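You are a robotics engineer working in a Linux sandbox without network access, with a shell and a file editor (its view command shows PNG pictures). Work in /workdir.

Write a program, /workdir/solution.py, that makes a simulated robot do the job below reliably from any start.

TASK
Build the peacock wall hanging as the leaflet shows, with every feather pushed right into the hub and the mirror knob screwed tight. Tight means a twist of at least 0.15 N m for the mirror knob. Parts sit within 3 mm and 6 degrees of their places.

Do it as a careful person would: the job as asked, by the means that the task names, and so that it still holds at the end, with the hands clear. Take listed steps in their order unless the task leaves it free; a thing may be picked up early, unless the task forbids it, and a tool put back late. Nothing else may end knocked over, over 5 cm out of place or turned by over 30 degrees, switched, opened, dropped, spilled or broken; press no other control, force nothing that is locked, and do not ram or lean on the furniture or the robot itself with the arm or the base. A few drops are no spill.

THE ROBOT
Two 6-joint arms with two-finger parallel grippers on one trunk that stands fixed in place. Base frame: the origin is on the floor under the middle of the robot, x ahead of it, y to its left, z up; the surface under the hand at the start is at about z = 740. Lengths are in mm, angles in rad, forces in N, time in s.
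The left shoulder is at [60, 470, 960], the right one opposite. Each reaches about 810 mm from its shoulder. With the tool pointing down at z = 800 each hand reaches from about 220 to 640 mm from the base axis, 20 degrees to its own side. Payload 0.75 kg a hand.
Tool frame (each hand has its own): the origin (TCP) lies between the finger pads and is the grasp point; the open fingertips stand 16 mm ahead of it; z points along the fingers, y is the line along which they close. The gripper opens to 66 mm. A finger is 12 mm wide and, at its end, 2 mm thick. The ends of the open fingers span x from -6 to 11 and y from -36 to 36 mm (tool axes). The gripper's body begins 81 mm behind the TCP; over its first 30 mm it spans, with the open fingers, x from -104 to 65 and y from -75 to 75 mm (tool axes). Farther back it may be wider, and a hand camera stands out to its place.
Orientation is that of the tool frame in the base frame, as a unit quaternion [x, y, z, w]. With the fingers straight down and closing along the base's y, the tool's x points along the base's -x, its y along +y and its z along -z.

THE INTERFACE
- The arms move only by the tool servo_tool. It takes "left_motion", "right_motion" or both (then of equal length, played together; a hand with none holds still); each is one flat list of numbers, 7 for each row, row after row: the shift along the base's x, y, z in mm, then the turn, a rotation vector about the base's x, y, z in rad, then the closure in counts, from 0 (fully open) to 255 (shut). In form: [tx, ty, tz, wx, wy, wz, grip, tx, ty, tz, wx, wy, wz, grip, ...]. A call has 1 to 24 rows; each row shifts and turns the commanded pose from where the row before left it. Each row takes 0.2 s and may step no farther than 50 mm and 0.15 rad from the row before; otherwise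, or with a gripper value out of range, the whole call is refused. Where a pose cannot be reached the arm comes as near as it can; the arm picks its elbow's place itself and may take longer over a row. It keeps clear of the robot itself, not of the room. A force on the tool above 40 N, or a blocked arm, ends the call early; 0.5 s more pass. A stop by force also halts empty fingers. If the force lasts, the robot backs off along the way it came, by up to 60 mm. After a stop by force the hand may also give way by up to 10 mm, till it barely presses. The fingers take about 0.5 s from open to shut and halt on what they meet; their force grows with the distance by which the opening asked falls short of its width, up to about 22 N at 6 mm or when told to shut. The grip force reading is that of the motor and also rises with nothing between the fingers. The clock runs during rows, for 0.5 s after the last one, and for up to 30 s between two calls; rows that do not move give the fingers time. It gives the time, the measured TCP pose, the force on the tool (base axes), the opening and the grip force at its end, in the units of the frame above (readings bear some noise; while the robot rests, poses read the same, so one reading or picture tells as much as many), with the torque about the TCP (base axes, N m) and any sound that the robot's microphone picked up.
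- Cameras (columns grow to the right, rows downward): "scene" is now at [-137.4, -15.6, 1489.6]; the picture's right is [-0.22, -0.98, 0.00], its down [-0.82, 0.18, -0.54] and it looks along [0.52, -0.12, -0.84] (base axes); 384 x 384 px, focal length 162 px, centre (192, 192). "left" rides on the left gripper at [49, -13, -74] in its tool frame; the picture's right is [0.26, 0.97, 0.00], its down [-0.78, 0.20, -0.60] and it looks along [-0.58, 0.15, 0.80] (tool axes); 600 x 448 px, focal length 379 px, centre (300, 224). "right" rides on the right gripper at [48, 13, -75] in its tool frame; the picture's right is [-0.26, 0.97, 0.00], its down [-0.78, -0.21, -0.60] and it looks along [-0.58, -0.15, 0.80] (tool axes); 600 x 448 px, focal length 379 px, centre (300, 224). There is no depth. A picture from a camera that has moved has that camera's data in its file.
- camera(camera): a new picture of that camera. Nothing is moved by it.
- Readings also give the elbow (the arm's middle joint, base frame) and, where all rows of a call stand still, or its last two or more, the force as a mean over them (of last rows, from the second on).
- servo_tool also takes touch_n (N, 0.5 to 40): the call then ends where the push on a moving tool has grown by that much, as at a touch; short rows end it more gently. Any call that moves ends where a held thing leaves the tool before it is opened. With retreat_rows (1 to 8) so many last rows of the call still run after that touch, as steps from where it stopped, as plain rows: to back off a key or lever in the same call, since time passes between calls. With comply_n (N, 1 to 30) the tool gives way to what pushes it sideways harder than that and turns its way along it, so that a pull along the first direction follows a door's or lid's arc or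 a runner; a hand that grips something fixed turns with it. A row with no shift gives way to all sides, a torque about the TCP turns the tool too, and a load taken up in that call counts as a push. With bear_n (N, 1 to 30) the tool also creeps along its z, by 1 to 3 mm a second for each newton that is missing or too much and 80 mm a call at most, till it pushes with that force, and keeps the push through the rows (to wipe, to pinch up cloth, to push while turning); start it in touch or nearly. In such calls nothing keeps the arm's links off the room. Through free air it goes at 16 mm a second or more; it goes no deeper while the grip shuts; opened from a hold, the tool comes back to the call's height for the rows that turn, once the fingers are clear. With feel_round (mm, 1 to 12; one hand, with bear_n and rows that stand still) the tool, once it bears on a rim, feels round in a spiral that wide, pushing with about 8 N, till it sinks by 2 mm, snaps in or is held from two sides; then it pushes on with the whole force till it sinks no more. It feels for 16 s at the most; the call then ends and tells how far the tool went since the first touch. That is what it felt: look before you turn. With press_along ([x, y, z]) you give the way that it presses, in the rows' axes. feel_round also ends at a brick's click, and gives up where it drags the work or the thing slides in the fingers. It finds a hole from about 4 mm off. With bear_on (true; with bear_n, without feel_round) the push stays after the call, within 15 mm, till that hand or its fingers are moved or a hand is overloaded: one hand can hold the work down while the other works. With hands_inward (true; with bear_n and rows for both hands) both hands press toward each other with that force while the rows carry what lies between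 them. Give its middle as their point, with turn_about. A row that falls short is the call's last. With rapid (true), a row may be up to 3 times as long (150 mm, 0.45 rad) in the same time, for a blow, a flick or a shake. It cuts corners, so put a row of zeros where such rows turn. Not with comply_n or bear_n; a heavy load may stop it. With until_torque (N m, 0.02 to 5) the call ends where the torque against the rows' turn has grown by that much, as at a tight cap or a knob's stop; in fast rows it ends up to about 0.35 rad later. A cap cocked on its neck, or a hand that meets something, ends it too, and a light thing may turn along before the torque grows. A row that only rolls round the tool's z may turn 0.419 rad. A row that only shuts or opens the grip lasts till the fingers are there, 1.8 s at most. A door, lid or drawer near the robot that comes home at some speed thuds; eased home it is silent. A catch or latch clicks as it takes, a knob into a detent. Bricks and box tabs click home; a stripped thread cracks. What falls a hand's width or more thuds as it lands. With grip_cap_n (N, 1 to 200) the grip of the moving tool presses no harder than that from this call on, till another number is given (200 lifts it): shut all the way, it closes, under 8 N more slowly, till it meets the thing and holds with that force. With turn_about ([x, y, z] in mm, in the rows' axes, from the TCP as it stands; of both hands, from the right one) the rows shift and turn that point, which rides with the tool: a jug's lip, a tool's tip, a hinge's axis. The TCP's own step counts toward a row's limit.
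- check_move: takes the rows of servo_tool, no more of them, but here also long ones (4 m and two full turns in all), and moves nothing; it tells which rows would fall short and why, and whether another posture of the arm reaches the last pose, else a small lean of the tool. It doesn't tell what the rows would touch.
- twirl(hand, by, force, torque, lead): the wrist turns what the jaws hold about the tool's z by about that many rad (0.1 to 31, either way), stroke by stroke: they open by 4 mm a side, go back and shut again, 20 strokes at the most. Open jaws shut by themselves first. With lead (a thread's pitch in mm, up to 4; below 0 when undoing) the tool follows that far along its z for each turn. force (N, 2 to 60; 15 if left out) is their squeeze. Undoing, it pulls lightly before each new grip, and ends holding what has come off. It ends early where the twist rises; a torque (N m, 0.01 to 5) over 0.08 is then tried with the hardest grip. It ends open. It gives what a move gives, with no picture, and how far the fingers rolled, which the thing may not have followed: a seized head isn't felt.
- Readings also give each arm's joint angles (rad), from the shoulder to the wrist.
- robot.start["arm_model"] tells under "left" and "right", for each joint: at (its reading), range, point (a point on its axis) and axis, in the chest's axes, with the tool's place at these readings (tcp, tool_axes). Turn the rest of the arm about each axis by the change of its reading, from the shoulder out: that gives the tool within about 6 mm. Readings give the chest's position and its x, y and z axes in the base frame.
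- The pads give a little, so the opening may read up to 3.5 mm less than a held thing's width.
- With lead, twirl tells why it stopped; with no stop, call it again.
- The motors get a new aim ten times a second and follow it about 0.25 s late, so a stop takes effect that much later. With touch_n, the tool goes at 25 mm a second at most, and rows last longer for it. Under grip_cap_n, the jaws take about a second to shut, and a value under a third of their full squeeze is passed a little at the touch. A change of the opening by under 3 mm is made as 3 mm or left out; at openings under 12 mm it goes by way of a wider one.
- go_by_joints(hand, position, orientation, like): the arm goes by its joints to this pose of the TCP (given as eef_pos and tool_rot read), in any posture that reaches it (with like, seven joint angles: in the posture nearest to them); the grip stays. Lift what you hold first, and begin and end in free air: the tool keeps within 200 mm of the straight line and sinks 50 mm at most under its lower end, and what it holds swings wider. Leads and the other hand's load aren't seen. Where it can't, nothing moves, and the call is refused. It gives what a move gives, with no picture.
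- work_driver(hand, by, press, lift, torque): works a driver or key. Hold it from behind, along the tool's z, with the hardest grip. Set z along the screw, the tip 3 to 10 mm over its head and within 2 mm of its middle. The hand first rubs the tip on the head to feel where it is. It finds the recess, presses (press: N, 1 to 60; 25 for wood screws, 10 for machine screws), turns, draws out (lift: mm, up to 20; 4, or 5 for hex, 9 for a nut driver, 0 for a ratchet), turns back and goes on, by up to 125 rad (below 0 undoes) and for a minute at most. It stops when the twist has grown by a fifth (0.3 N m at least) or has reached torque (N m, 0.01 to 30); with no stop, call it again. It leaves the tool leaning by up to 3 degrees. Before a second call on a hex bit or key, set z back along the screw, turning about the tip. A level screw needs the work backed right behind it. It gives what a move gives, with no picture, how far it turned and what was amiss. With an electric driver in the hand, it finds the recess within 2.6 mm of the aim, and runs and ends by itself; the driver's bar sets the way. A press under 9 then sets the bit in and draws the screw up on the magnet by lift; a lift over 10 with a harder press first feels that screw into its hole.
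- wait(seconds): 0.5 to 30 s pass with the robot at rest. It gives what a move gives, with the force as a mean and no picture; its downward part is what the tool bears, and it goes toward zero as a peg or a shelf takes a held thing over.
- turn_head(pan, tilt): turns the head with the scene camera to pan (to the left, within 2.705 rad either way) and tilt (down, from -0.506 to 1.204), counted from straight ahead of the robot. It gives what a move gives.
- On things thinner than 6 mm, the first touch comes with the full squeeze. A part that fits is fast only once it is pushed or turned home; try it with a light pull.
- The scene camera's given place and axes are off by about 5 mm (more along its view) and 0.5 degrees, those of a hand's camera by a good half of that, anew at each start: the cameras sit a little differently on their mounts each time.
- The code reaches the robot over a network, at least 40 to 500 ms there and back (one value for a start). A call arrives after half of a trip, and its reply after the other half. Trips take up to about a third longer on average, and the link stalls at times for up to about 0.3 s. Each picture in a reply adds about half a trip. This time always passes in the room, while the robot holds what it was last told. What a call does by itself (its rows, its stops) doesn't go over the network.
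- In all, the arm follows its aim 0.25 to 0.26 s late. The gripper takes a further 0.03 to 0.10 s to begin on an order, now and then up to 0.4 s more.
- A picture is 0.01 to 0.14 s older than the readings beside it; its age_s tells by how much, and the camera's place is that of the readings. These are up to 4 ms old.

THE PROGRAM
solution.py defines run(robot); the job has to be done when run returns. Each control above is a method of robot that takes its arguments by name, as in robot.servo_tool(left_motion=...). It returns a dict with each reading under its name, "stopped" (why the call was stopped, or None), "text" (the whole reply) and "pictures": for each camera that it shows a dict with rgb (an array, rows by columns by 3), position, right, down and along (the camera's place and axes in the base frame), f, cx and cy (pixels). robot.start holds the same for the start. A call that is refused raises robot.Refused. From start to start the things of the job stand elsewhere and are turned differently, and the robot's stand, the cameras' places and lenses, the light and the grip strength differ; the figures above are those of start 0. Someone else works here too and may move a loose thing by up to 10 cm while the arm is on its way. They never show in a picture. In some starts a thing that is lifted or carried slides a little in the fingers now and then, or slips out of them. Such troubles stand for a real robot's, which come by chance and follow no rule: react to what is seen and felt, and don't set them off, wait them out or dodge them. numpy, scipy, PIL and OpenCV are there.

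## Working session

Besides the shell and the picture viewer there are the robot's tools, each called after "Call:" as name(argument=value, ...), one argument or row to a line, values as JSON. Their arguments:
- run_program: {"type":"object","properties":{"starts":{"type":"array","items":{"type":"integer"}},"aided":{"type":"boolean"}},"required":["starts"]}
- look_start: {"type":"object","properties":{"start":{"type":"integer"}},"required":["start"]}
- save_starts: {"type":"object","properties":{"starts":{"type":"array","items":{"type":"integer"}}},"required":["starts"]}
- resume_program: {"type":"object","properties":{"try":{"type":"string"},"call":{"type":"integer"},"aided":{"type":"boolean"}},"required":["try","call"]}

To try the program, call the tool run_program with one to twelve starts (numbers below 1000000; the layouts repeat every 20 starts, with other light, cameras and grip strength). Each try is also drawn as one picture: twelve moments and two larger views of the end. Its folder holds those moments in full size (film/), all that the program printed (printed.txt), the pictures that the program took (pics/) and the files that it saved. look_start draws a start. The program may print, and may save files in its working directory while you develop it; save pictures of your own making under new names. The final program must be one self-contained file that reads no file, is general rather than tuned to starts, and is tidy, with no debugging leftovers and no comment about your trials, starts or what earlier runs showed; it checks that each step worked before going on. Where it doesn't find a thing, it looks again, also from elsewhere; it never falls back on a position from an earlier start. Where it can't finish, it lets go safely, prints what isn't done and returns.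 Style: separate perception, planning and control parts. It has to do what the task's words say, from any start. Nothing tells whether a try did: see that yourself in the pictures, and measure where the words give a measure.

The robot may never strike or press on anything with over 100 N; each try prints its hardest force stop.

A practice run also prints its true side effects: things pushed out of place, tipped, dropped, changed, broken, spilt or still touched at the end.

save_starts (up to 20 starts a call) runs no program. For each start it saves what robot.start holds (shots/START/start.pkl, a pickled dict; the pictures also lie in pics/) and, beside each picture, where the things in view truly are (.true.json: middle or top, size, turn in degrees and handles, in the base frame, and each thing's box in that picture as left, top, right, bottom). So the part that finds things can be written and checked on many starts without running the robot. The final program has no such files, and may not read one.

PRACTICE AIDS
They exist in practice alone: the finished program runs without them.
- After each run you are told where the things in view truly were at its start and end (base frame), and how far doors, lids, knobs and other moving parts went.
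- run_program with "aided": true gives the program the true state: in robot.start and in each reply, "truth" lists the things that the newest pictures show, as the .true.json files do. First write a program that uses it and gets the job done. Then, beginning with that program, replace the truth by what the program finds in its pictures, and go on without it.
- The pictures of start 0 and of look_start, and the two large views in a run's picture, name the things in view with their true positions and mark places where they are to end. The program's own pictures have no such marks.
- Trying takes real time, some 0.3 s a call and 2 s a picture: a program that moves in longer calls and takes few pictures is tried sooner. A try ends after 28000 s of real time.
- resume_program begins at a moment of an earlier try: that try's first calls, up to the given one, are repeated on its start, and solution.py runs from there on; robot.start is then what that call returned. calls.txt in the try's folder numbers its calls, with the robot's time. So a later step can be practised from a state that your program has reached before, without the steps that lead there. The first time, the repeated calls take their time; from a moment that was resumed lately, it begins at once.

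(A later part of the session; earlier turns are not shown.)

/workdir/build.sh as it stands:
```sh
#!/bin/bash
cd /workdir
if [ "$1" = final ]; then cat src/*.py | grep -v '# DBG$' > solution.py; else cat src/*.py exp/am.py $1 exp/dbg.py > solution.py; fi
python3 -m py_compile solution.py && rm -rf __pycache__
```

```bash
cd /workdir && cat src/50_control.py
```

```text
# ======================================================================================
# Control
# ======================================================================================

class Setback(Exception):
    """A step has not worked out; the job then looks again and plans anew."""


class Arm:
    """One arm. Its soft joints sag and stick, so every aim leads the wanted angles by that much."""
    STIFFNESS = np.array([80.0, 100.0, 120.0, 30.0, 30.0, 17.0]) * 1000

    def __init__(self, robot, side):
        self.robot, self.side, self.linkage = robot, side, Linkage(robot.start, side)
        self.offsets = np.zeros(6)
        self.asked = 66
        self.note(robot.start)
        self.way, self.trim = np.zeros(6), np.zeros(6)
        self.drift()

    def note(self, reply):
        self.reply = reply
        self.opening = reply[self.side + "_gripper_width"]
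        read = pose(reply[self.side + "_eef_pos"], Rotation.from_quat(reply[self.side + "_tool_rot"]).as_matrix())
        self.joints, solved = joints_of(reply[self.side + "_joint angles"]), self.linkage.solve(read)
        if solved is not None and np.abs(solved - self.joints).max() < 0.02:
            self.joints = (self.joints + solved) / 2

    def call(self, control, **arguments):
        try:
            self.note(control(**arguments))
        except self.robot.Refused as refusal:
            self.drift()
            raise Setback(f"a move was refused: {refusal}") from refusal

    def drift(self):
        """After a move that ended early, the robot aims at about where the arm stands."""
        self.aim, self.command, self.adrift = self.joints, self.linkage.forward(self.joints), True

    @property
    def tool(self):
        """Where the tool truly is."""
        return self.linkage.forward(self.joints + self.offsets)

    @property
    def twist(self):
        """The torque in N m with which the tool is turned clockwise, as seen from above."""
        return self.reply[self.side + "_wrist_torque"][2]

    def reaches(self, tool, margin=0.006):
        joints = self.linkage.solve(tool)
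        return joints is not None and self.linkage.slack(joints - self.offsets) > margin

    def joints_for(self, tool):
        if not self.reaches(tool, 0.0):
            raise Setback("a pose is out of reach")
        return self.linkage.solve(tool) - self.offsets

    def lead(self, joints, way):
        """How far an aim has to lie beyond the joints for them to go on moving that way."""
        reach = norm((self.linkage.chain(joints)[1][3] - self.linkage.shoulder)[:2]) / 100
        sag = np.array([0, 2.8 - 4.9 * reach, -4.4 - 1.15 * reach, 0, 0, 0])
        play = np.array([4.0, 1.4 + 2.5 * reach, 7.5, 2.7, 2.0, 4.0])
        return (sag + way * play) / 1000

    def strain(self, joints, force):
        """How far an aim has to lie beyond the joints for the tool to bear with a force."""
        return 0 if force is None else self.linkage.jacobian(joints + self.offsets)[:3].T @ force / self.STIFFNESS

    def anchor(self):
        """Makes sure of where the robot is aiming, after something else than rows has moved it."""
        aim = self.joints + self.lead(self.joints, 0)
        tool = self.linkage.forward(aim)
        self.call(self.robot.go_by_joints, hand=self.side, position=tool[:3, 3].tolist(),
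                  orientation=Rotation.from_matrix(tool[:3, :3]).as_quat().tolist(), like=np.insert(aim, 2, 0).tolist())
        self.aim, self.command, self.way, self.adrift = aim, tool, np.zeros(6), False

    def rows_to(self, aim):
        """The rows from the present aim to a new one, in the steps that the robot resolves."""
        for count in range(1, 200):
            tools = [self.linkage.forward(joints) for joints in np.linspace(self.aim, aim, count + 1)]
            steps = [step_between(a, b) for a, b in zip(tools, tools[1:])]
            if all(norm(step[:3]) < 48 and norm(step[3:]) < 0.145 for step in steps) and (
                    np.abs(aim - self.aim).max() < 0.3 * count):
                break
        self.aim, rows = aim, []
        for tool in tools[1:]:
            step = step_between(self.command, tool)
            step = np.r_[step[:3].round(1), step[3:].round(4)]
            self.command = stepped(self.command, step)
            rows.append([*step, round(255 * (1 - self.asked / 66))])
        return rows

    def send(self, aims):
        rows = [row for aim in aims for row in self.rows_to(aim)]
        for first in range(0, len(rows), 24):
            self.call(self.robot.servo_tool, **{self.side + "_motion": np.ravel(rows[first:first + 24]).tolist()})
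            if self.reply["stopped"] or "out of reach" in self.reply["text"]:
                log("STOP", self.reply["text"].split("\n")[-1])  # DBG
                self.drift()
                raise Setback(self.reply["stopped"] or "the arm fell short")

    def follow(self, path, force=None, learn=False):
        """Runs through joint angles; with a force, the tool bears that way while it does."""
        aims, last = [], self.joints
        for joints in path:
            self.way = np.where(np.abs(joints - last) > 0.0004, np.sign(joints - last), self.way)
            aims.append(joints + self.lead(joints, self.way) + self.trim + self.strain(joints, force))
            last = joints
        self.send(aims + aims[-1:])
        if learn:
            self.trim += 0.25 * np.clip(path[-1] - self.joints, -0.006, 0.006)

    def glide(self, *tools, speed=10.0, **options):
        """Straight moves of the tool from pose to pose, by speed mm a row."""
        path = []
        for start, end in zip((self.tool, *tools), tools):
            step = step_between(start, end)
            count = int(np.ceil(max(norm(step[:3]), 200 * norm(step[3:]), 0.1) / speed))
            path += [self.joints_for(stepped(start, step * (i + 1) / count)) for i in range(count)]
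        if np.abs(np.diff([self.joints, *path], axis=0)).max() > 0.5:
            raise Setback("the wrist would have to swing round")
        self.follow(path, **options)

    def roll(self, by):
        """Turns the tool about its own axis, while all other joints keep still."""
        self.send([self.aim + np.r_[np.zeros(5), self.linkage.sense * by]] * 2)

    def rest(self):
        """Takes all strain off the joints."""
        self.way = np.zeros(6)
        self.send([self.joints + self.lead(self.joints, 0) + self.trim])

    def set_opening(self, opening):
        """The fingers go to this opening during the next move."""
        self.asked = np.clip(opening, 0, 66)

    def grip(self, opening):
        self.set_opening(opening)
        self.send([self.aim] * 4)


class Hand:
    """What one arm does with things. load is the part that it holds, at the pose held in the tool frame."""
    TIP_DIP = 0.045
    SQUEEZE = 6.5
    HOLDING_FORCE = 6.0
    NUDGING_FORCE = 1.5
    DRAG_LAG = 7.0
    KNOB_TWIST = 0.3
    LEAST_TWIST = 0.18
    KNOB_OPENING = 43

    def __init__(self, arm, bench, planner):
        self.arm, self.bench, self.planner, self.vision = arm, bench, planner, bench.vision
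        self.load = self.held = self.grasp = None
        self.engaged = self.parked = False

    def within_reach(self, tool):
        nearer = self.planner.drawn_in(self.arm, tool)
        if nearer is None:
            raise Setback("a pose is out of reach")
        return nearer

    def rise(self, height=TRAVEL_Z):
        """Straight up, and inward where the arm is too short for that."""
        arm, tool = self.arm, self.arm.tool
        if tool[2, 3] < height - 5:
            stops = [self.planner.drawn_in(arm, raised(tool, by)) for by in np.linspace(0, height - tool[2, 3], 4)[1:]]
            if stops[0] is not None:
                arm.glide(*[stop for stop in stops if stop is not None], speed=12)
        if arm.adrift:
            arm.anchor()

    def run_along(self, path):
        if path is None:
            raise Setback("there is no way to a pose")
        if path:
            before = [self.arm.joints, *path][-2]
            run_in = (path[-1] - before) * min(0.5, 0.06 / np.abs(path[-1] - before).max())
            self.parked = False
            self.arm.follow([*path[:-1], path[-1] - run_in, path[-1]])

    def travel(self, tool):
        self.rise()
        self.run_along(self.planner.route(self.arm, tool, hand_points(66)))

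    def lift(self):
        """A feather whose stem is in the hub or under the body is drawn out first."""
        place = self.whereabouts()
        if "feather" in self.load.shape.name and place[2, 3] < 6 and place[:2, 0] @ place[:2, 3] > 0:
            if by := way_out(self.bench.board.shape, place, 5):
                self.arm.glide(self.tool_for(place @ flat(by, 0)), speed=3)
        self.rise(self.arm.tool[2, 3] + 26)
        if not self.load.tumbled:
            self.sight_load()

    def carry(self, tool):
        """Brings the part in the fingers over a pose of the tool."""
        points = np.r_[hand_points(round(self.grasp.width)), apply(self.held, self.load.shape.corners)]
        goal = self.within_reach(raised(tool, max(20, TRAVEL_Z - tool[2, 3])))
        self.run_along(self.planner.carrying_route(self.arm, goal, points))

    def park(self):
        if not self.parked:
            self.travel(self.planner.parking(self.arm))
            self.parked = True

    def look_from(self, tool):
        self.arm.set_opening(66)
        self.travel(tool)
        return self.vision.shoot(self.arm)

    def hover(self, tool):
        """Goes to where the camera has a good look before the tool comes down to a pose."""
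        self.travel(self.within_reach(raised(tool, max(LOOK_HEIGHT, TRAVEL_Z - tool[2, 3]))))

    def take(self, move):
        """Comes down from above a thing and shuts the fingers on it."""
        arm, thing, before = self.arm, move.thing, move.tool
        arm.glide(self.within_reach(shifted(raised(before, 40), before[:3, 0] * (8, 8, 0))), learn=True)
        if not thing.tumbled:
            thing.stirred(1.5, 0.02)
            if not self.vision.follow(self.vision.shoot(arm), thing) or norm((move.tool - before)[:3, 3]) > 7:
                raise Setback(f"the {thing.shape.name} is not where it was")
        arm.set_opening(move.opening)
        way = thing.place[:3, :3] @ move.grasp.way
        arm.glide(shifted(move.tool, way * (16 + 10 * thing.tumbled)), speed=6, learn=True)
        arm.glide(move.tool, speed=3)
        log("  down", st(step_between(move.tool, arm.tool)), move.opening)  # DBG
        if arm.tool[2, 3] > move.tool[2, 3] + 3:
            thing.stirred()
            raise Setback(f"the fingers did not get round the {thing.shape.name}")
        self.grasp = move.grasp
        self.held = inverse(move.grasp.squared) if thing.tumbled else inverse(arm.tool) @ thing.place
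        arm.grip(move.grasp.width - self.SQUEEZE)
        thing.stirred()
        log("  grip", arm.opening, move.grasp.width)  # DBG
        if not self.pinches() or arm.opening > move.grasp.width + 1.2 + 4 * thing.tumbled:
            raise Setback(f"the fingers missed the {thing.shape.name}")
        if thing is not self.bench.board:
            self.load = thing
            self.bench.forget(thing)

    def let_go(self, by=10):
        arm = self.arm
        arm.rest()
        arm.grip(arm.opening + by)
        part = self.unload()
        if part and part.tumbled:
            arm.glide(self.within_reach(arm.tool @ pose(-25 * UP)), speed=4)
        self.rise(max(TRAVEL_Z, arm.tool[2, 3] + 40))

    def unload(self):
        """Notes where the part has left the fingers, and returns it."""
        part, self.load, self.engaged = self.load, None, False
        if part:
            self.bench.last_seen[part.shape] = apply(self.arm.tool @ self.held, part.shape.centre)
        return part

    def pinches(self):
        return self.arm.opening > self.arm.asked + 1.5

    def holds(self):
        return self.load is not None and self.pinches()

    def sight_load(self):
        """Takes a picture and measures how the part sits in the fingers."""
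        if not self.holds():
            raise Setback(f"the {self.load.shape.name} has slipped out")
        picture, shape = self.vision.shoot(self.arm), self.load.shape
        self.bench.hide_behind_board(picture)
        fit = self.vision.in_hand(picture, shape, self.held)
        log("    in hand", fit.matched, fit.expected, st(step_between(self.held, self.vision.mounts[self.arm] @ fit.frame)), self.arm.opening)  # DBG
        if fit.convinces(0.35):
            self.held = self.vision.mounts[self.arm] @ fit.frame
        elif self.grasp.final:
            raise Setback(f"the {shape.name} does not show in the fingers")
        picture.solids = self.load.solids(inverse(self.vision.mounts[self.arm]) @ self.held)
        return picture

    def sight(self, seat, touched=False):
        """Measures the part and the board, and returns the part's pose in the board's frame."""
        board = self.bench.board
        board.stirred(*((3.0, 0.04) if touched else (0.7, 0.006)))
        before = board.place  # DBG
        picture = self.sight_load()
        if not self.vision.follow(picture, board, roam=120) and self.bench.in_view(picture, board) > 60:
            if not self.engaged:
                self.rise(TRAVEL_Z + 60)
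            if not self.vision.follow(self.sight_load(), board, roam=140):
                raise Setback("the board does not show")
        place = self.whereabouts()
        log("  sight", desc(inverse(seat.place) @ place), "board moved", st(step_between(before, board.place)), *sounds(self.arm))  # DBG
        return place

    def whereabouts(self):
        """The pose of the part in the fingers, in the board's frame."""
        return inverse(self.bench.board.place) @ self.arm.tool @ self.held

    def tool_for(self, place):
        """The tool's pose that puts the part at a place in the board's frame; it leans if the wrist needs that."""
        tool = self.bench.board.place @ place @ inverse(self.held)
        axis = np.cross(UP, heading(self.arm.linkage.polar(tool[:3, 3])[0]))
        leaning = (turning_about(apply(tool, FINGERTIP), rot(axis * lean * side)) @ tool
                   for lean, side in product((0, 0.02, 0.04, 0.07, 0.11, 0.16), (-1, 1)))
        return next(filter(self.arm.reaches, leaning), tool)

    def enter(self, seat, gate):
        """Brings the part past the slot's mouth or a pin's top."""
        arm, distance = self.arm, seat.gates[gate]
        if seat.slides:
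            ready = seat.before(stand_off(self.bench.board.shape, seat), 8, self.TIP_DIP)
            way = [seat.before(distance + 5, -1, self.TIP_DIP), seat.before(distance - 9, -1, self.TIP_DIP)]
        else:
            ready, way = seat.before(distance + 5.5), [seat.before(distance - 5)]
        bias = np.zeros(3)
        for attempt in range(8 if seat.slides else 5):
            if attempt and seat.slides:
                arm.glide(self.tool_for(way[0]), speed=4)
            arm.glide(self.tool_for(ready), speed=5, learn=not attempt and not gate)
            self.engaged = gate > 0
            self.sight(seat, touched=attempt > 0)
            self.engaged = True
            arm.glide(*(self.tool_for(shifted(place, -bias)) for place in way), speed=2)
            place = self.sight(seat, touched=True)
            aside = seat.aside(place, gate) * (gate == 0)
            if not seat.has_taken(place, gate) and (not seat.slides or seat.miss(place)[0] < distance - 0.7):
                self.feel_way_in(seat, gate, way[-1], aside)
                place = self.sight(seat, touched=True)
            if seat.has_taken(place, gate):
                return
            bias = np.clip(bias + 0.6 * aside, -4, 4)
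            log("RETRY enter", seat.shape.name)  # DBG
        self.engaged = gate > 0
        raise Setback(f"the {seat.shape.name} does not go in")

    def feel_way_in(self, seat, gate, place, aside):
        """Aims at a place past the gate in ever wider circles until the part is in; on one pin already, it swings."""
        for angles in np.arange(16 if seat.slides else 44).reshape(-1, 4) * np.pi / 4:
            places = []
            for angle, radius in zip(angles, (1 + angles / 9) / (1 + gate)):
                turn = turning_about(np.r_[STUD, 0], rot_z(gate * radius * np.sin(angle / 2) / 40))
                places.append(shifted(place @ turn, (heading(angle) - 0.6 * aside / max(norm(aside), 1)) * radius))
            self.arm.glide(*map(self.tool_for, places), speed=6)
            log("    feel %.1f" % radius, desc(inverse(seat.place) @ self.whereabouts()))  # DBG
            if seat.has_taken(self.whereabouts(), gate):
                return

    def press_home(self, seat):
        arm = self.arm
        inward = -(self.bench.board.place @ seat.place)[:3, :3] @ seat.entry
        if seat.slides:
            arm.glide(self.tool_for(seat.before(4, 0, 0.01)), speed=2)
        for force in (2, 3, 4.5, 6) if seat.slides else (2, 5):
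            arm.glide(self.tool_for(seat.before(-1)), speed=1.5, force=inward * force)
            if seat.miss(self.sight(seat, touched=True))[0] < (0.7 if seat.slides else 2.5):
                return
            log("RETRY press", seat.shape.name)  # DBG

    def mount(self, seat):
        """Sets the part in the fingers into its seat and lets go of it."""
        place = self.whereabouts()
        self.engaged = seat.has_taken(place)
        if self.engaged:
            place = self.sight(seat, touched=True)
        else:
            self.lift()
            lined_up = seat.before(stand_off(self.bench.board.shape, seat))
            for _ in range(3):
                self.carry(self.tool_for(lined_up))
                place = self.sight(seat)
                if norm((place - lined_up)[:2, 3]) < 15:
                    break
            if self.planner.seat_effort(self.arm, inverse(self.held), seat, self.bench.board.place, 0.01) == np.inf:
                raise Setback("the seat is out of reach with this grasp")
        for gate in range(len(seat.gates)):
            if not seat.has_taken(place, gate):
                self.enter(seat, gate)
        if seat is not KNOB_SEAT:
            self.press_home(seat)
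        self.let_go()

    def bear_on(self, tool, force):
        """Comes down on something with shut fingers."""
        arm = self.arm
        arm.set_opening(0)
        self.travel(self.within_reach(raised(tool, 70)))
        arm.glide(raised(tool, 10), learn=True)
        arm.glide(raised(tool, -2), speed=2, force=-UP * force)
        log("  holding", desc(tool), st(step_between(tool, arm.tool)), arm.reply[arm.side + "_ft_force"])  # DBG

    def nudge(self, move):
        """Pushes a part along its ground."""
        self.planner.misses.append(apply(move.tool, FINGERTIP))
        self.bear_on(move.tool, self.NUDGING_FORCE)
        move.thing.put(move.place, (10, 10, 1.5, 0.3))
        self.arm.glide(raised(move.tool, -2), speed=3, force=-UP * self.NUDGING_FORCE)
        self.rise()

    def screw(self):
        """Turns the knob down, stroke by stroke, until it resists enough; tells whether it did."""
        twists, peaks = [], []
        self.arm.set_opening(self.KNOB_OPENING)
        self.travel(self.planner.over_knob(self.arm, self.bench.board.place, 20))
        for _ in range(14):
            height = self.grip_knob()
            peaks.append(self.stroke(0.15 if height < 2.8 else 0.6, twists))
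            self.arm.rest()
            self.arm.grip(self.KNOB_OPENING)
            if height < 2.8 and (peaks[-1] > self.KNOB_TWIST or sum(peak > self.LEAST_TWIST for peak in peaks) > 1):
                return True
            back = self.planner.over_knob(self.arm, self.bench.board.place, 20)
            self.arm.follow([self.arm.joints_for(tool) for tool in (raised(self.arm.tool, 6), back)])
        return False

    def grip_knob(self):
        """Comes down on the knob on the stud and grips it hard; returns its height over home."""
        arm, board = self.arm, self.bench.board
        picture = self.vision.shoot(arm)
        board.stirred()
        before = board.place  # DBG
        if not self.vision.follow(picture, board, roam=100):
            raise Setback("the board does not show")
        place = self.bench.check(picture, KNOB_SEAT)
        log("  knob", place is not None and desc(inverse(KNOB_SEAT.place) @ place), "board moved", st(step_between(before, board.place)))  # DBG
        height, tool = 0.0 if place is None else KNOB_SEAT.miss(place)[0], self.planner.over_knob(arm, board.place, 20)
        if norm((tool - arm.tool)[:2, 3]) > 10:
            raise Setback("the board has moved")
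        arm.glide(raised(tool, max(height, 2.5) - 20), speed=2)
        log("  knob at", apply(inverse(arm.tool) @ board.place, np.r_[STUD, 40]).round(1))  # DBG
        arm.grip(2 * (KNOB_RADIUS - self.SQUEEZE))
        log("  knob at", apply(inverse(arm.tool) @ board.place, np.r_[STUD, 40]).round(1))  # DBG
        if not self.pinches():
            raise Setback("the knob is not on the stud")
        return height

    def stroke(self, step, twists):
        """Turns the knob; returns the most by which the twist rose over that of a free knob."""
        arm, peak, start = self.arm, 0.0, self.arm.tool
        arm.rest()
        for _ in range(round(2 * STROKE / step)):
            arm.roll(step)
            twists.append(arm.twist)
            rise = arm.twist - np.median(twists)
            peak = max(peak, rise)
            log("    roll %.2f twist %.2f" % ((_ + 1) * step, twists[-1]), arm.reply[arm.side + "_ft_force"], arm.opening, st(step_between(start, arm.tool)), *sounds(arm))  # DBG
            if peak > self.KNOB_TWIST or peak > 0.15 and rise < peak - 0.1 or norm((arm.tool - start)[:2, 3]) > 10:
                break
        return peak

    def put_down(self, place):
        arm, part = self.arm, self.load
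        self.lift()
        tool = place @ self.grasp.release
        self.carry(tool)
        if not part.tumbled:
            self.sight_load()
            levelled = place @ inverse(self.held)
            if not part.shape.round and self.planner.effort(arm, levelled, 0.02) < np.inf:
                tool = levelled
            tool = raised(tool, place[2, 3] + 0.5 - apply(tool @ self.held, part.shape.rim)[:, 2].min())
        arm.glide(raised(tool, 14), learn=True)
        arm.glide(tool, speed=3)
        lying = arm.tool @ self.held
        log("  release", desc(lying), st(step_between(tool, arm.tool)))  # DBG
        self.let_go(66 if part.tumbled and abs(self.held[1, 2]) < 0.5 else 10)
        if not part.tumbled:
            self.bench.loose.append(part.put(flat(*lying[:2, 3], place[2, 3], yaw_of(lying)), (4, 4, 1.5, 0.1)))

    def drag(self, place):
        """Draws the board along the table; the arm gives under the pull, so it aims a little farther."""
        board = self.bench.board
        shift = (place - board.place)[:3, 3] * (1, 1, 0)
        start = self.arm.tool
        try:
            self.arm.glide(self.within_reach(shifted(start, shift + unit(shift) * self.DRAG_LAG)), speed=4)
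        finally:
            board.put(shifted(board.place, (self.arm.tool - start)[:3, 3] * (1, 1, 0)), (10, 10, 0.5, 0.2))
        self.let_go(14)

    def set_aside(self):
        """Puts the part in the fingers down on the nearest free place."""
        self.grasp = copy(self.grasp)
        self.grasp.final = False
        for place in self.planner.free_places(self.load, self.arm.tool[:3, 3]):
            if self.planner.room_to_let_go(self.arm, self.load, self.grasp, place):
                return self.put_down(place)

    def recover(self):
        """After a setback, leaves the hand empty and clear of everything."""
        for attempt in range(4):
            try:
                if self.holds() and not self.engaged and attempt < 2:
                    self.set_aside()
                if self.pinches():
                    self.let_go()
                self.unload()
                return self.rise()
            except Exception as setback:
                if not isinstance(setback, Setback): log("PRINT CRASH", _trace())  # DBG
                print("Setback:", setback)
```

```bash
cd /workdir && cat src/40_planning.py; cat exp/dbg.py; cat resume.sh
```

```text
# ======================================================================================
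# Planning
# ======================================================================================

TRAVEL_Z = 828.0
CARRY_ROOM = 14.0
LOOK_HEIGHT = 85.0
RELAY_COST = 4.0
DRAG_COST = 2.0
DRAG_LEG = 60.0
MAX_OVERHANG = 80.0
NUDGE = 30.0
STROKE = 2.7
ROUTES = ((0, np.inf), (TRAVEL_Z, 500), (870, np.inf), (870, 460), (900, 380))


class Grasp:
    """A way to hold a thing: frame is the tool's pose in the thing's frame.

    A final grasp leaves the hand camera a good view of the part's way into its seat.
    """
    way = UP

    def __init__(self, spot, width, yaw, cost=0.0, final=True, turn=0, pitch=0, roll=0, height=2.3):
        self.width, self.final = width, final and abs(pitch) <= 20 and not roll
        self.cost = cost + abs(turn) / 20 + (pitch / 15) ** 2 + abs(roll) / 6
        height += 3 * np.cos(pitch * DEG) + 4.85 * abs(np.sin(pitch * DEG)) + (width / 2 + 4) * abs(np.sin(roll * DEG))
        hand = pose(rotation=rot_y(pitch * DEG) @ rot_x(np.pi + roll * DEG)) @ pose(3 * UP - FINGERTIP)
        self.frame = self.release = flat(*spot, height, (yaw + turn) * DEG) @ hand
        self.squared = flat(*spot, height, yaw * DEG) @ hand


class Pinch:
    """A way to hold a tumbled part, coming from way, and to let go of it so that it ends face up.

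    The part lines up with the fingers as they shut. release is the tool's pose in the frame of the part at rest.
    """
    final = False
    UPS = np.array([rot_y(pitch * DEG) @ rot_x(roll * DEG) @ -UP
                    for pitch, roll in product(range(-84, 85, 4), range(-54, 55, 6))])

    def __init__(self, part, tool, site, width, way):
        self.width, self.frame, self.way = width, inverse(part.place) @ tool, way @ part.place[:3, :3]
        point, across = site
        line = self.frame[:3, 1] * np.sign(self.frame[:3, 1] @ across)
        self.squared = turning_about(point, swing(line, across)) @ self.frame
        self.release, self.cost = self.best_release(part.shape)
        self.cost += norm(line - across) * 4

    def best_release(self, shape):
        """Weighs how far the part is past its balance against how far it has to drop for the hand to keep clear."""
        ups = np.r_[[UP], self.UPS @ self.squared[:3, :3].T]
        hand = hand_points(round(self.width) + 10)
        lowest = (ups @ apply(self.squared, hand).T - np.where(hand[:, 2] < -60, 12, 2)).min(1)
        heights = ups @ shape.corners.T
        pivots, drops = shape.corners[heights.argmin(1)], np.maximum(heights.min(1) - lowest, 0)
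        tilts = np.arccos(np.clip(ups[:, 2], -1, 1))
        spans = ((shape.centre - pivots) * ups)[:, :2].sum(1) / np.maximum(np.sin(tilts), 0.01)
        beyond = np.pi / 2 - tilts - np.arctan2(shape.centre[2], np.maximum(spans, 10))
        leans = np.arccos(np.clip(-ups @ self.squared[:3, 2], -1, 1))
        costs = np.maximum(25 * DEG - beyond, 0) / (8 * DEG) + tilts + drops / 8 + leans ** 2
        best = costs.argmin()
        tilted = turning_about(pivots[best] * (1, 1, 0), swing(ups[best], UP))
        height = drops[best] + 1 - apply(tilted, shape.corners)[:, 2].min()
        return raised(tilted, height) @ self.squared, costs[best]


PITCHES = (0, -10, 10, -20, 20, -30, 30)


def feather_grasps(head, head_width, stem):
    grasps = [Grasp((head, 0), head_width, yaw, final=not yaw, turn=turn, pitch=pitch, roll=roll)
              for yaw, turn, pitch, roll in product((0, 180), (0, -10, 10), PITCHES, (0, -6, 6))]
    return grasps + [Grasp((x, 0), 7, yaw, 1.5, False, pitch=pitch, roll=roll)
                     for x, yaw, pitch, roll in product(stem, (0, 180), (*PITCHES, -42, 42), (0, -12, 12, -24, 24))]


def slab_grasps(spots):
    """Each spot is a point, the direction across which it is gripped, the width there and a cost."""
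    return [Grasp(spot, width, across + flip, cost, pitch=pitch, roll=roll)
            for (spot, across, width, cost), flip, pitch, roll in product(spots, (90, -90), PITCHES, (0, -5, 5))]


def wing_grasps(side):
    return slab_grasps([((26 * side, -15), 37 * side, 40, 0), ((27.5 * side, -15), 55 * side, 42, 0.3),
                        ((28 * side, -14), 72 * side, 44, 0.6)])


GRASPS = {name: sorted(grasps, key=lambda grasp: grasp.cost) for name, grasps in {
    "short feather": feather_grasps(52, 24, [20]),
    "long feather": feather_grasps(90.5, 30.4, [52, 25]),
    "right wing": wing_grasps(1),
    "left wing": wing_grasps(-1),
    "body": slab_grasps([((0, -13), 0, 40, 0), ((1.2, 25), 0, 16, 1.0)]),
    "knob": [Grasp(heading(yaw * DEG)[:2] * 0.3, 27, yaw, pitch=pitch, height=4)
             for yaw, pitch in product(range(0, 360, 30), PITCHES)],
    "board": [Grasp(pin, width, yaw, cost, pitch=pitch, height=height)
              for (pin, width, height, cost), yaw, pitch in product(
                  [(DOWEL, 6, 18, 0), (STUD, 6, 27, 0.5), (STUD, 6, 36.5, 2), (STUD, 27, 39, 0)],
                  range(0, 360, 10), PITCHES)]}.items()}


@cache
def pinch_sites(shape):
    """Where a part can be pinched: the point, the direction across it, and its width there."""
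    sites = [(shape.centre + heading(yaw) * 0.3, heading(yaw), 2 * KNOB_RADIUS)
             for yaw in np.arange(0, np.pi, 10 * DEG) if shape.round]
    for grasp in GRASPS[shape.name]:
        if grasp.frame[2, 2] < -0.9999 and np.allclose(grasp.frame, grasp.squared) and not shape.round:
            site = np.r_[apply(grasp.frame, FINGERTIP)[:2], shape.centre[2]], grasp.frame[:3, 1], grasp.width
            if all(norm(site[0] - other[0]) > 0.5 for other in sites):
                sites.append(site)
    return sites + [(point, UP, shape.middle[2]) for point, _, width in sites[:1 if shape.round else None]]


def pushes(shape, yaw):
    """Shut fingers behind a part that is to slide in a direction: on its ground, or on a tray's rim."""
    line = pinch_sites(shape)[0][0] - np.outer(np.arange(0, 120, 0.5), heading(yaw * DEG))
    gaps = shape.solids[0][0].distance(line)
    for (height, gap), flip, pitch in product(((0, 7.5), (TRAY_HEIGHT - TRAY_FLOOR, 4.8)), (90, -90), PITCHES):
        yield Grasp(line[np.argmax(gaps > gap), :2], 0, yaw + flip, height / 7, pitch=pitch, height=height)


def board_holds():
    """Shut fingers on bare spots of the board, leaning clear of a hand that turns the knob."""
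    holds, leans = [], ((-30, 0), (-40, 0), (0, 35), (0, -35), (0, 45), (0, -45))
    for spot, yaw, (pitch, roll) in product(BARE_SPOTS, range(0, 360, 15), leans):
        hold = Grasp(spot, 0, yaw, pitch=pitch, roll=roll, height=-abs(roll) / 20)
        points = apply(hold.frame, hand_points(0))
        apart = (np.linalg.norm(points[:, :2] - STUD, axis=1) - np.where(points[:, 2] > 126, 142, 80)).min()
        hold.cost = (abs(pitch) + abs(roll) - min(apart, 50)) / 30
        if apart > 12:
            holds.append(hold)
    return sorted(holds, key=lambda hold: hold.cost)


HOLDS = board_holds()


class Move:
    """Taking a thing with an arm, to set it into a seat or to bring it to a place; shut fingers nudge it there."""

    def __init__(self, cost, arm, thing, grasp, opening, seat=None, place=None):
        self.cost, self.arm, self.thing, self.grasp, self.opening = cost, arm, thing, grasp, opening
        self.seat, self.place, self.nudges = seat, place, not grasp.width

    @property
    def tool(self):
        return self.thing.place @ self.grasp.frame


def cheapest(options):
    return min(options, key=lambda option: option.cost, default=None)


def without_repeats(path):
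    """The stops of a path that differ from the ones before them."""
    return [b for a, b in zip(path, path[1:]) if np.abs(b - a).max() > 0.002]


def clearance(points, solids, above=1.5):
    """The least level distance of points from the solids that they do not pass over."""
    least = Prism.BORDER
    for prism, frame in solids:
        low = points[points[:, 2] < frame[2, 3] + prism.top + above]
        if len(low):
            least = min(least, prism.distance(apply(inverse(frame), low)).min())
    return least


def headroom(points, solids, beside=20.0):
    """How high points are over the table, and over the solids within a level distance of them."""
    least = points[:, 2].min() - TABLE_Z
    for prism, frame in solids:
        near = points[prism.distance(apply(inverse(frame), points)) < beside]
        least = min(least, near[:, 2].min(initial=np.inf) - frame[2, 3] - prism.top)
    return least


def way_out(board_shape, place, room):
    """How far a feather on the board has to be drawn back for its stem to have room from the hub and the body."""
    cover = [(prism, at) for prism, at in board_shape.solids if at[2, 3] + prism.top > PART_THICKNESS + 2]
    return next((by for by in range(70) if clearance(apply(place, np.array([[by, 0, 0]])), cover) >= room), 0)


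@cache
def stand_off(board_shape, seat):
    """The distance from home at which a part is lined up with its seat."""
    return way_out(board_shape, seat.place, 11.5) if seat.slides else seat.gates[0] + 12


class Planner:
    """Chooses grasps, the board's place, spots to put parts down, viewpoints and routes."""

    def __init__(self, bench, arms):
        self.bench, self.arms = bench, arms
        self.failures, self.misses = Counter(), []

    def effort(self, arm, tool, margin=0.06):
        """0 for a pose that an arm takes with ease, more near its limits, and infinite where it cannot go."""
        joints = arm.linkage.solve(tool)
        if joints is None:
            return np.inf
        joints = joints - arm.offsets
        slack = arm.linkage.slack(joints)
        if (slack <= margin / 2 or joints[2] < 0.33 + 2 * margin or joints[4] < 0.3
                or abs(joints[3]) > 1.5 or self.meets_leaflet(tool, 15 + 200 * margin)
                or tool[0, 3] < 2 * STAND_FRONT and self.meets_stand(arm.linkage.forward(joints), 10 + 100 * margin)
                or abs(tool[1, 3]) > 400 and self.sticks_out(arm, tool, 5 + 200 * margin)):
            return np.inf
        return max(0.0, 0.7 - joints[2]) * 2 + max(0.0, 2.5 - slack / 0.04) ** 3

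    @staticmethod
    def meets_stand(tool, room):
        x, _, z = apply(tool, hand_points(48)).T
        return np.any((x < STAND_FRONT + room) & (z < STAND_TOP + 8))

    @staticmethod
    def sticks_out(arm, tool, room):
        """Beyond the width of the robot's stand there may be a wall."""
        wrist = tool[1, 3] - tool[1, 2] * arm.linkage.hand
        return max(np.abs(apply(tool, hand_points(48))[:, 1]).max(), abs(wrist) + 50) > STAND_HALF_WIDTH - room

    def meets_leaflet(self, tool, room):
        if self.bench.leaflet is None:
            return False
        x, y, z = apply(inverse(self.bench.leaflet.place) @ tool, hand_points(48)).T
        return np.any((x > z * LEAFLET_LEAN - room) & (np.abs(y) < LEAFLET_HALF_WIDTH + room) & (z < LEAFLET_HEIGHT))

    def drawn_in(self, arm, tool, radius=np.inf):
        """The pose, moved toward the shoulder until it is within reach and within a radius, or None."""
        bearing, distance = arm.linkage.polar(tool[:3, 3] - tool[:3, 2] * arm.linkage.hand)
        for by in np.arange(max(0.0, distance - radius), 400, 5):
            nearer = shifted(tool, -heading(bearing) * by)
            if self.effort(arm, nearer, 0.0) < np.inf:
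                return nearer
        return None

    def misses_near(self, tool):
        """How often the fingers have been at about this spot in vain."""
        return sum(norm(apply(tool, FINGERTIP) - spot) < 8 for spot in self.misses)

    def nearest_arms(self, point):
        return sorted(self.arms, key=lambda arm: arm.linkage.polar(point)[1])

    def obstacles(self, place, without=()):
        """The solids that rise above the ground on which something lies at a place."""
        level = max(place[2, 3], self.bench.ground(place[:3, 3]) - 2)
        return [(prism, frame) for prism, frame in self.bench.solids(without) if frame[2, 3] + prism.top > level + 3]

    @staticmethod
    def best_opening(tool, width, solids, others):
        """The opening that leaves the fingers the most room, and that room. They must shut on none of the others."""
        openings = [min(66, width + more) for more in (18, 12, 8, 5)]
        rooms = []
        for opening in openings:
            rooms.append(min(clearance(apply(tool, hand_points(opening)), solids),
                             clearance(apply(tool, closing_points(opening, width)), others)))
            if rooms[-1] > 5:
                break
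        return openings[np.argmax(rooms)], max(rooms)

    def picks(self, thing, grasps):
        """The ways in which a thing can be taken as it lies."""
        place, moves = thing.place, []
        solids, others = self.obstacles(place), self.obstacles(place, [thing])
        for grasp, arm in product(grasps, self.arms):
            tool = place @ grasp.frame
            cost = grasp.cost + self.effort(arm, tool) + self.failures[thing, arm, grasp]
            if cost < np.inf and self.effort(arm, raised(tool, 40), 0.03) < np.inf:
                opening, room = self.best_opening(tool, round(grasp.width), solids, others)
                if room > 0.8:
                    moves.append(Move(cost + (max(0.0, 5 - room) / 2) ** 2, arm, thing, grasp, opening))
        return moves

    def seat_effort(self, arm, frame, seat, board, margin=0.06):
        """How hard it is to bring a part home that is held with the tool at frame."""
        distance = stand_off(self.bench.board.shape, seat)
        places = [seat.place, seat.before(distance, 8), seat.before(distance, 45 * seat.slides)]
        return max(self.effort(arm, board @ place @ frame, margin) for place in places)

    def mounting_cost(self, arm, grasp, seat, board):
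        if not grasp.final:
            return np.inf
        cost = max(self.seat_effort(arm, frame, seat, board) for frame in (grasp.frame, grasp.squared))
        leaning_in = max(0.0, grasp.frame[0, 2]) * seat.slides
        return cost + 4 * leaning_in

    def fits_at_seat(self, grasp, seat):
        solids = self.bench.board.solids(np.eye(4))[1:]
        return clearance(apply(seat.place @ grasp.frame, hand_points(round(grasp.width) + 6)), solids) > 1.5

    def direct_moves(self, part, seats):
        """For each seat, the best way to take a part straight there, or None."""
        board = self.bench.board.place
        picks = self.picks(part, [grasp for grasp in GRASPS[part.shape.name] if grasp.final])
        best = []
        for seat in seats:
            moves = [Move(pick.cost + self.mounting_cost(pick.arm, pick.grasp, seat, board),
                          pick.arm, part, pick.grasp, pick.opening, seat) for pick in picks if seat.shape is part.shape]
            best.append(next((move for move in sorted(moves, key=lambda move: move.cost)
                              if move.cost < np.inf and self.fits_at_seat(move.grasp, seat)), None))
        return best

    def refit_move(self, part, seat):
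< truncated lines 306-408 >
....grasp, place) and self.effort(move.arm, tool) < 0.3
                        and clearance(apply(tool, hand_points(66)), self.obstacles(place, [part]), 6) > 18):
                    move.place = place
                    return move
        return None

    def nudge_move(self, part):
        """The best way to slide a part that cannot be taken into the open and toward an arm, or None."""
        bench, solids, moves = self.bench, self.obstacles(part.place, [part]), []
        rim = apply(part.place, part.shape.rim)
        for yaw in range(0, 360, 15):
            shift = part.place[:3, :3] @ heading(yaw * DEG) * NUDGE
            rooms = [clearance(rim + shift * share, solids) for share in (0, 0.25, 0.5, 0.75, 1)]
            if (min(rooms) < min(rooms[0] - 1, 3) or shift[0] < 0 and rim[:, 0].min() + shift[0] < bench.front + 10
                    or bench.ground(part.middle + shift) != bench.ground(part.middle)):
                continue
            for push, arm in product(pushes(part.shape, yaw), self.arms):
                tools = [shifted(part.place @ push.frame, by) for by in (0, shift, 40 * UP)]
                cost = push.cost + self.misses_near(tools[0]) + sum(self.effort(arm, tool) for tool in tools)
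                cost += abs(arm.linkage.polar(part.middle + shift)[1] - 400) / 30 - rooms[-1] / 3
                if cost < np.inf and all(clearance(apply(tool, hand_points(0)), solids, -1) > 2 for tool in tools):
                    moves.append(Move(cost, arm, part, push, 0, place=shifted(part.place, shift)))
        return cheapest(moves)

    def next_move(self, parts, seats):
        """Pairs parts with seats and returns the first move; a part that lies on the board goes first."""
        bench = self.bench
        for part in parts:
            if (seat := bench.seat_of(part)) in seats:
                return self.refit_move(part, seat)
        table = [self.direct_moves(part, seats) for part in parts]
        costs = np.array([[min(move.cost if move else np.inf, 2 * RELAY_COST) + 100 * (part.shape is not seat.shape)
                           for move, seat in zip(moves, seats)] for moves, part in zip(table, parts)])
        pairs = sorted(zip(*linear_sum_assignment(costs)),
                       key=lambda pair: (not bench.board.covers(parts[pair[0]].middle), costs[pair]))
        for row, column in pairs:
            moves = [table[row][column]]
            if costs[row, column] > RELAY_COST + 1:
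                moves.append(self.relay_move(parts[row], [seats[column]]))
            if any(moves):
                return cheapest(filter(None, moves))
        blocked = (part for part in parts if not self.picks(part, GRASPS[part.shape.name]))
        return next(filter(None, map(self.nudge_move, blocked)), None)

    def board_cost(self, board, seats):
        """How hard it is to fill the seats with the board at a place."""
        total = 6 * RELAY_COST * (KNOB_SEAT in seats and self.knob_plan(board) is None)
        for seat in seats:
            supply = [part.middle for part in self.bench.parts(seat.shape)] or [board[:3, 3]]
            supplier, best = self.nearest_arms(np.mean(supply, 0))[0], 6 * RELAY_COST
            for grasp, arm in product(GRASPS[seat.shape.name], self.arms):
                cost = grasp.cost + RELAY_COST * (arm is not supplier)
                if cost < best:
                    best = min(best, cost + self.mounting_cost(arm, grasp, seat, board))
            total += best
        return total

    def board_move(self, seats):
        """The next leg on which to draw the board toward a better place, or None if it may stay."""
        bench, board = self.bench, self.bench.board
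        others = [*bench.trays, *bench.fixtures, *(part for part in bench.loose if not board.covers(part.middle))]
        solids = [solid for thing in others for solid in thing.solids(thing.place)]
        rim = apply(raised(board.place, -BOARD_THICKNESS), board.shape.rim)
        room, overhang = clearance(rim, solids), bench.front - rim[:, 0].min()

        def is_free(shift):
            return (shift[0] >= min(overhang - MAX_OVERHANG, 0) and clearance(rim + shift, solids) > 12
                    and all(clearance(rim + shift * share, solids) > min(room - 1, 8) for share in (0.25, 0.5, 0.75)))

        def cost_of(shift):
            return (self.board_cost(shifted(board.place, shift), seats) + norm(shift) / 200
                    + max(0.0, overhang - shift[0] - MAX_OVERHANG / 2) / 10)

        limit = cost_of(np.zeros(3)) - DRAG_COST
        shifts = [np.array(shift) for shift in product(np.arange(-280, 121, 20), np.arange(-240, 241, 20), [0.0])]
        costs = [(cost_of(shift), shift) for shift in shifts if limit > 0 and norm(shift) > 15 and is_free(shift)]
        log("  board cost", limit + DRAG_COST, sorted(((round(c, 1), s[:2].tolist()) for c, s in costs))[:2])  # DBG
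        for cost, shift in sorted(costs, key=lambda option: option[0])[:20]:
            move = cost < limit and self.drag_move(shift / np.ceil(norm(shift) / DRAG_LEG))
            if move:
                return move
        return None

    def drag_move(self, shift):
        """A pin or the knob is drawn along the line on which the fingers close, or it would slide out of them."""
        board = self.bench.board
        grasps = [grasp for grasp in GRASPS["board"] if (grasp.width > KNOB_RADIUS) == (KNOB_SEAT in self.bench.filled)
                  and abs(board.place[:3, :3] @ grasp.frame[:3, 1] @ shift) > 0.99 * norm(shift)]
        moves = self.picks(board, grasps)
        for move in moves:
            move.cost += self.effort(move.arm, shifted(move.tool, shift))
            move.place = shifted(board.place, shift)
        return cheapest(move for move in moves if move.cost < np.inf)

    @staticmethod
    def over_knob(arm, board, height, roll=STROKE):
        """An arm's pose for turning the knob at a height over its seat."""
        grip = apply(board @ KNOB_SEAT.before(height), GRASPS["knob"][0].frame[2, 3] * UP)
        return downward(grip, arm.linkage.polar(grip)[0] + roll)

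    def knob_plan(self, board):
        """The arm that turns the knob and the pose in which the other one holds the board down, or None."""
        for turner, holder in (self.arms, self.arms[::-1]):
            tools = [self.over_knob(turner, board, height, roll)
                     for height, roll in product((0, 20), np.linspace(-STROKE, STROKE, 7))]
            if all(self.effort(turner, tool) < np.inf for tool in tools):
                for tool in (board @ hold.frame for hold in HOLDS):
                    wrist = tool[:3, 3] - tool[:3, 2] * holder.linkage.hand
                    if ((wrist[1] - tools[0][1, 3]) * np.sign(holder.linkage.shoulder[1]) > 120
                            and tool[0, 3] > self.bench.front - 20 and self.effort(holder, tool) < 0.5
                            and self.effort(holder, raised(tool, 70), 0.03) < np.inf):
                        return turner, tool
        return None

    @staticmethod
    def parking(arm):
        return downward(arm.linkage.shoulder + (220, 0, 0), 0)

    def viewpoint(self, arm, point, height, turn=0.0, slantwise=False):
        """A pose from which the hand camera sees a point on the table, or None."""
        bearing, solids = arm.linkage.polar(point)[0], self.bench.solids()
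        options = list(product((0.45, 0.8, 1.2), (0, 0.4, -0.4, 0.9, -0.9, 1.5, -1.5, 2.2, -2.2)))
        for ahead, more in sorted(options, key=lambda option: slantwise * (abs(option[1]) - 1.5 * option[0])):
            yaw = bearing + turn + more
            tool = downward(np.r_[point[:2], TABLE_Z + height] - heading(yaw) * ahead * height, yaw)
            if (self.effort(arm, tool) < 0.3 and arm.linkage.polar(tool[:3, 3])[1] > 220
                    and clearance(apply(tool, hand_points(66)), solids, 20) > 22):
                return tool
        return None

    @staticmethod
    def sampled(arm, path):
        """The tool's poses in short steps along a path of joint angles."""
        legs = [np.linspace(a, b, 3 + int(np.abs((b - a) * (25, 25, 25, 8, 8, 6)).max()))[1:]
                for a, b in zip([arm.joints, *path], path)]
        return [arm.linkage.forward(joints + arm.offsets) for leg in legs for joints in leg]

    def route(self, arm, goal, points, ladder=ROUTES):
        """Joint angles that lead to a pose, by way of a lifted or drawn-in arm if the tool's points need that."""
        solids, best = self.bench.solids(), (-np.inf, None)
        for height, radius in ladder:
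            start, end = (raised(end, max(0.0, height - end[2, 3])) for end in (arm.tool, goal))
            stops = [self.drawn_in(arm, *stop) for stop in ([start], [start, radius], [end, radius], [end])]
            if any(stop is None for stop in stops):
                continue
            path = without_repeats([arm.joints, *(arm.joints_for(stop) for stop in (*stops, goal))])
            swept = [apply(tool, points) for tool in self.sampled(arm, path)]
            room = clearance(np.vstack(swept), solids, 6) if swept else np.inf
            if room > best[0]:
                best = room, path
            if room > 15:
                break
        log("    route", height, radius, "%.0f" % best[0])  # DBG
        return best[1]

    def carrying_route(self, arm, goal, points):
        """A route that ends over a pose and stays as low as is safe, so that what slips does not fall far."""
        path = self.route(arm, goal, points, ROUTES[1:])
        if not path:
            return path
        solids, tools = self.bench.solids(), self.sampled(arm, path)
        swept = np.array([apply(tool, points) for tool in tools])
        heights = np.array([tool[2, 3] for tool in tools])
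        needed = heights + CARRY_ROOM - [headroom(cloud, solids) for cloud in swept]
        way = np.cumsum(np.linalg.norm(np.diff(swept[..., :2], axis=0, prepend=swept[:1, :, :2]), axis=2).max(1))
        needed = (needed - 0.4 * np.abs(way[:, None] - way)).max(1)
        tools = [self.drawn_in(arm, raised(tool, by)) for tool, by in zip(tools, np.minimum(needed - heights, 0))]
        log("    carry", [round(tool[2, 3]) for tool in tools if tool is not None])  # DBG
        return without_repeats([arm.joints, *(arm.joints_for(tool) for tool in tools if tool is not None)])


import pickle, io, zlib, base64, time as _time
np.set_printoptions(precision=1, suppress=True, linewidth=190)
_LOG = []
_CALLS = [0, 0]
def log(*a):
    _LOG.append("%4d/%03d " % tuple(_CALLS) + " ".join(str(x) for x in a))
_print = print
def print(*a):
    log("PRINT", *a)
def desc(T): return '[%.1f %.1f %.1f | %.1f %.1f %.1f]' % (*T[:3, 3], *(rotvec(T) / DEG))
def st(v): return '[%.1f %.1f %.1f | %.1f %.1f %.1f]' % (*v[:3], *(v[3:] / DEG))
def gd(g): return 'w%.0f lean(%.0f %.0f)' % (g.width, *np.degrees(np.arcsin(g.frame[:2, 2])))
def sounds(a): return [l for l in a.reply['text'].split('\n') if any(w in l for w in ('sound', 'click', 'thud', 'heard', 'microphone', 'crack'))]
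class _Spy:
    def __init__(self, robot): self.r = robot; self.start = robot.start; self.Refused = robot.Refused; self.truth = None
    def __getattr__(self, name):
        def call(**k):
            if _CALLS[0] > globals().get("MAX_CALLS", 1800): raise KeyboardInterrupt
            reply = getattr(self.r, name)(**k); _CALLS[0] += 1
            if name == "camera": _CALLS[1] += 1
            if reply.get("truth") and name == "camera": _TRUTH[_CALLS[1]] = reply["truth"]
            return reply
        return call
_TRUTH = {}
_FOUND = []
def _trace():
    import traceback; return "\n".join(l for l in traceback.format_exc().split("\n") if "^^" not in l)[-330:]
def _names(robot):
    d = {"robot": robot}
    d.update({"c:" + k: v for k, v in globals().items() if isinstance(v, type) and v.__module__ == Job.__module__})
    d.update({"s:" + k: v for k, v in SHAPES.items()})
    d.update({"t:%d" % i: v for i, v in enumerate(SEATS)})
    d.update({"g:%s:%d" % (k, i): g for k, v in GRASPS.items() for i, g in enumerate(v)})
    return d
def _dump(job):
    ids = {id(v): k for k, v in _names(job.robot).items()}
    class P(pickle.Pickler):
        def persistent_id(self, o):
            if isinstance(o, Shape) and id(o) not in ids: return "s:board"
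            if isinstance(o, np.ndarray) and o.ndim == 3: return "none"
            return ids.get(id(o))
    f = io.BytesIO(); P(f).dump((job, _CALLS)); open("state_%d.bin" % _CALLS[0], "wb").write(base64.b64encode(zlib.compress(f.getvalue())))
def _load(text, robot):
    names = _names(robot)
    class U(pickle.Unpickler):
        def persistent_load(self, k): return names.get(k)
    job, calls = U(io.BytesIO(zlib.decompress(base64.b64decode(text)))).load()
    _CALLS[0] = calls[0]
    job.bench.mark(None, False)
    return job
_SHOTS = {}
_shoot = Vision.shoot
def _sh(self, arm):
    p = _shoot(self, arm); job = _JOB[0]; b = job.bench; h = job.hands[arm]
    _SHOTS[_CALLS[1]] = dict(call=_CALLS[0], side=arm.side, joints=p.joints, opening=arm.opening, camera=self.camera(p), mount=self.mounts[arm], offsets=arm.offsets,
        board=b.board and b.board.place, filled=[SEATS.index(s) for s in b.filled], load=h.load and h.load.shape.name, held=h.held, loose=[(t.shape.name, t.place) for t in b.loose], trays=[t.place for t in b.trays], leaflet=b.leaflet and b.leaflet.place)
    return p
Vision.shoot = _sh
_JOB = [None]
_init = Job.__init__
def _in(self, robot): _JOB[0] = self; _init(self, robot)
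Job.__init__ = _in
_advance = Job.advance
def _adv(self, seats):
    _dump(self); _advance(self, seats)
Job.advance = _adv
_run = run
def run(robot):
    robot.start.setdefault('arm_model', AM)
    t0, c0 = _time.time(), _time.process_time()
    try:
        if "STATE" in globals():
            job = _JOB[0] = _load(STATE, _Spy(robot))
            try: globals().get("resumed", Job.build)(job)
            except Setback as e: print("Giving up:", e)
            if "resumed" not in globals(): job.withdraw(); job.report()
        else:
            _run(_Spy(robot))
    except KeyboardInterrupt: log("PRINT too many calls")
    except Exception:
        import traceback; log("PRINT CRASH", "\n".join(l for l in traceback.format_exc().split("\n") if "^^" not in l)[-330:])
    open("log.txt", "w").write("\n".join(_LOG) + "\n")
    pickle.dump((_TRUTH, _SHOTS), open("truth.pkl", "wb")); pickle.dump(_FOUND, open("found.pkl", "wb"))
    from collections import Counter
    _print("\n".join(l.replace("PRINT ", "").replace("Setback: ", "")[:75] if "CRASH" not in l else l for l in _LOG if "PRINT" in l)[-700:])
    _print(dict(Counter(l.split("RETRY ")[1] for l in _LOG if "RETRY" in l)), "moves", sum("MOVE" in l for l in _LOG), _CALLS, "real %.0f cpu %.0f" % (_time.time() - t0, _time.process_time() - c0))
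#!/bin/bash
# resume.sh RUN CALL [exp file]
cd /workdir
echo "STATE = '$(cat runs/$1/state_$2.bin)'" > /tmp/state.py
./build.sh "/tmp/state.py $3"
```

```bash
cd /workdir && ./build.sh && grep -c "" solution.py && grep -n "^STATE\|^MAX_CALLS" solution.py
```

```text
2840
```

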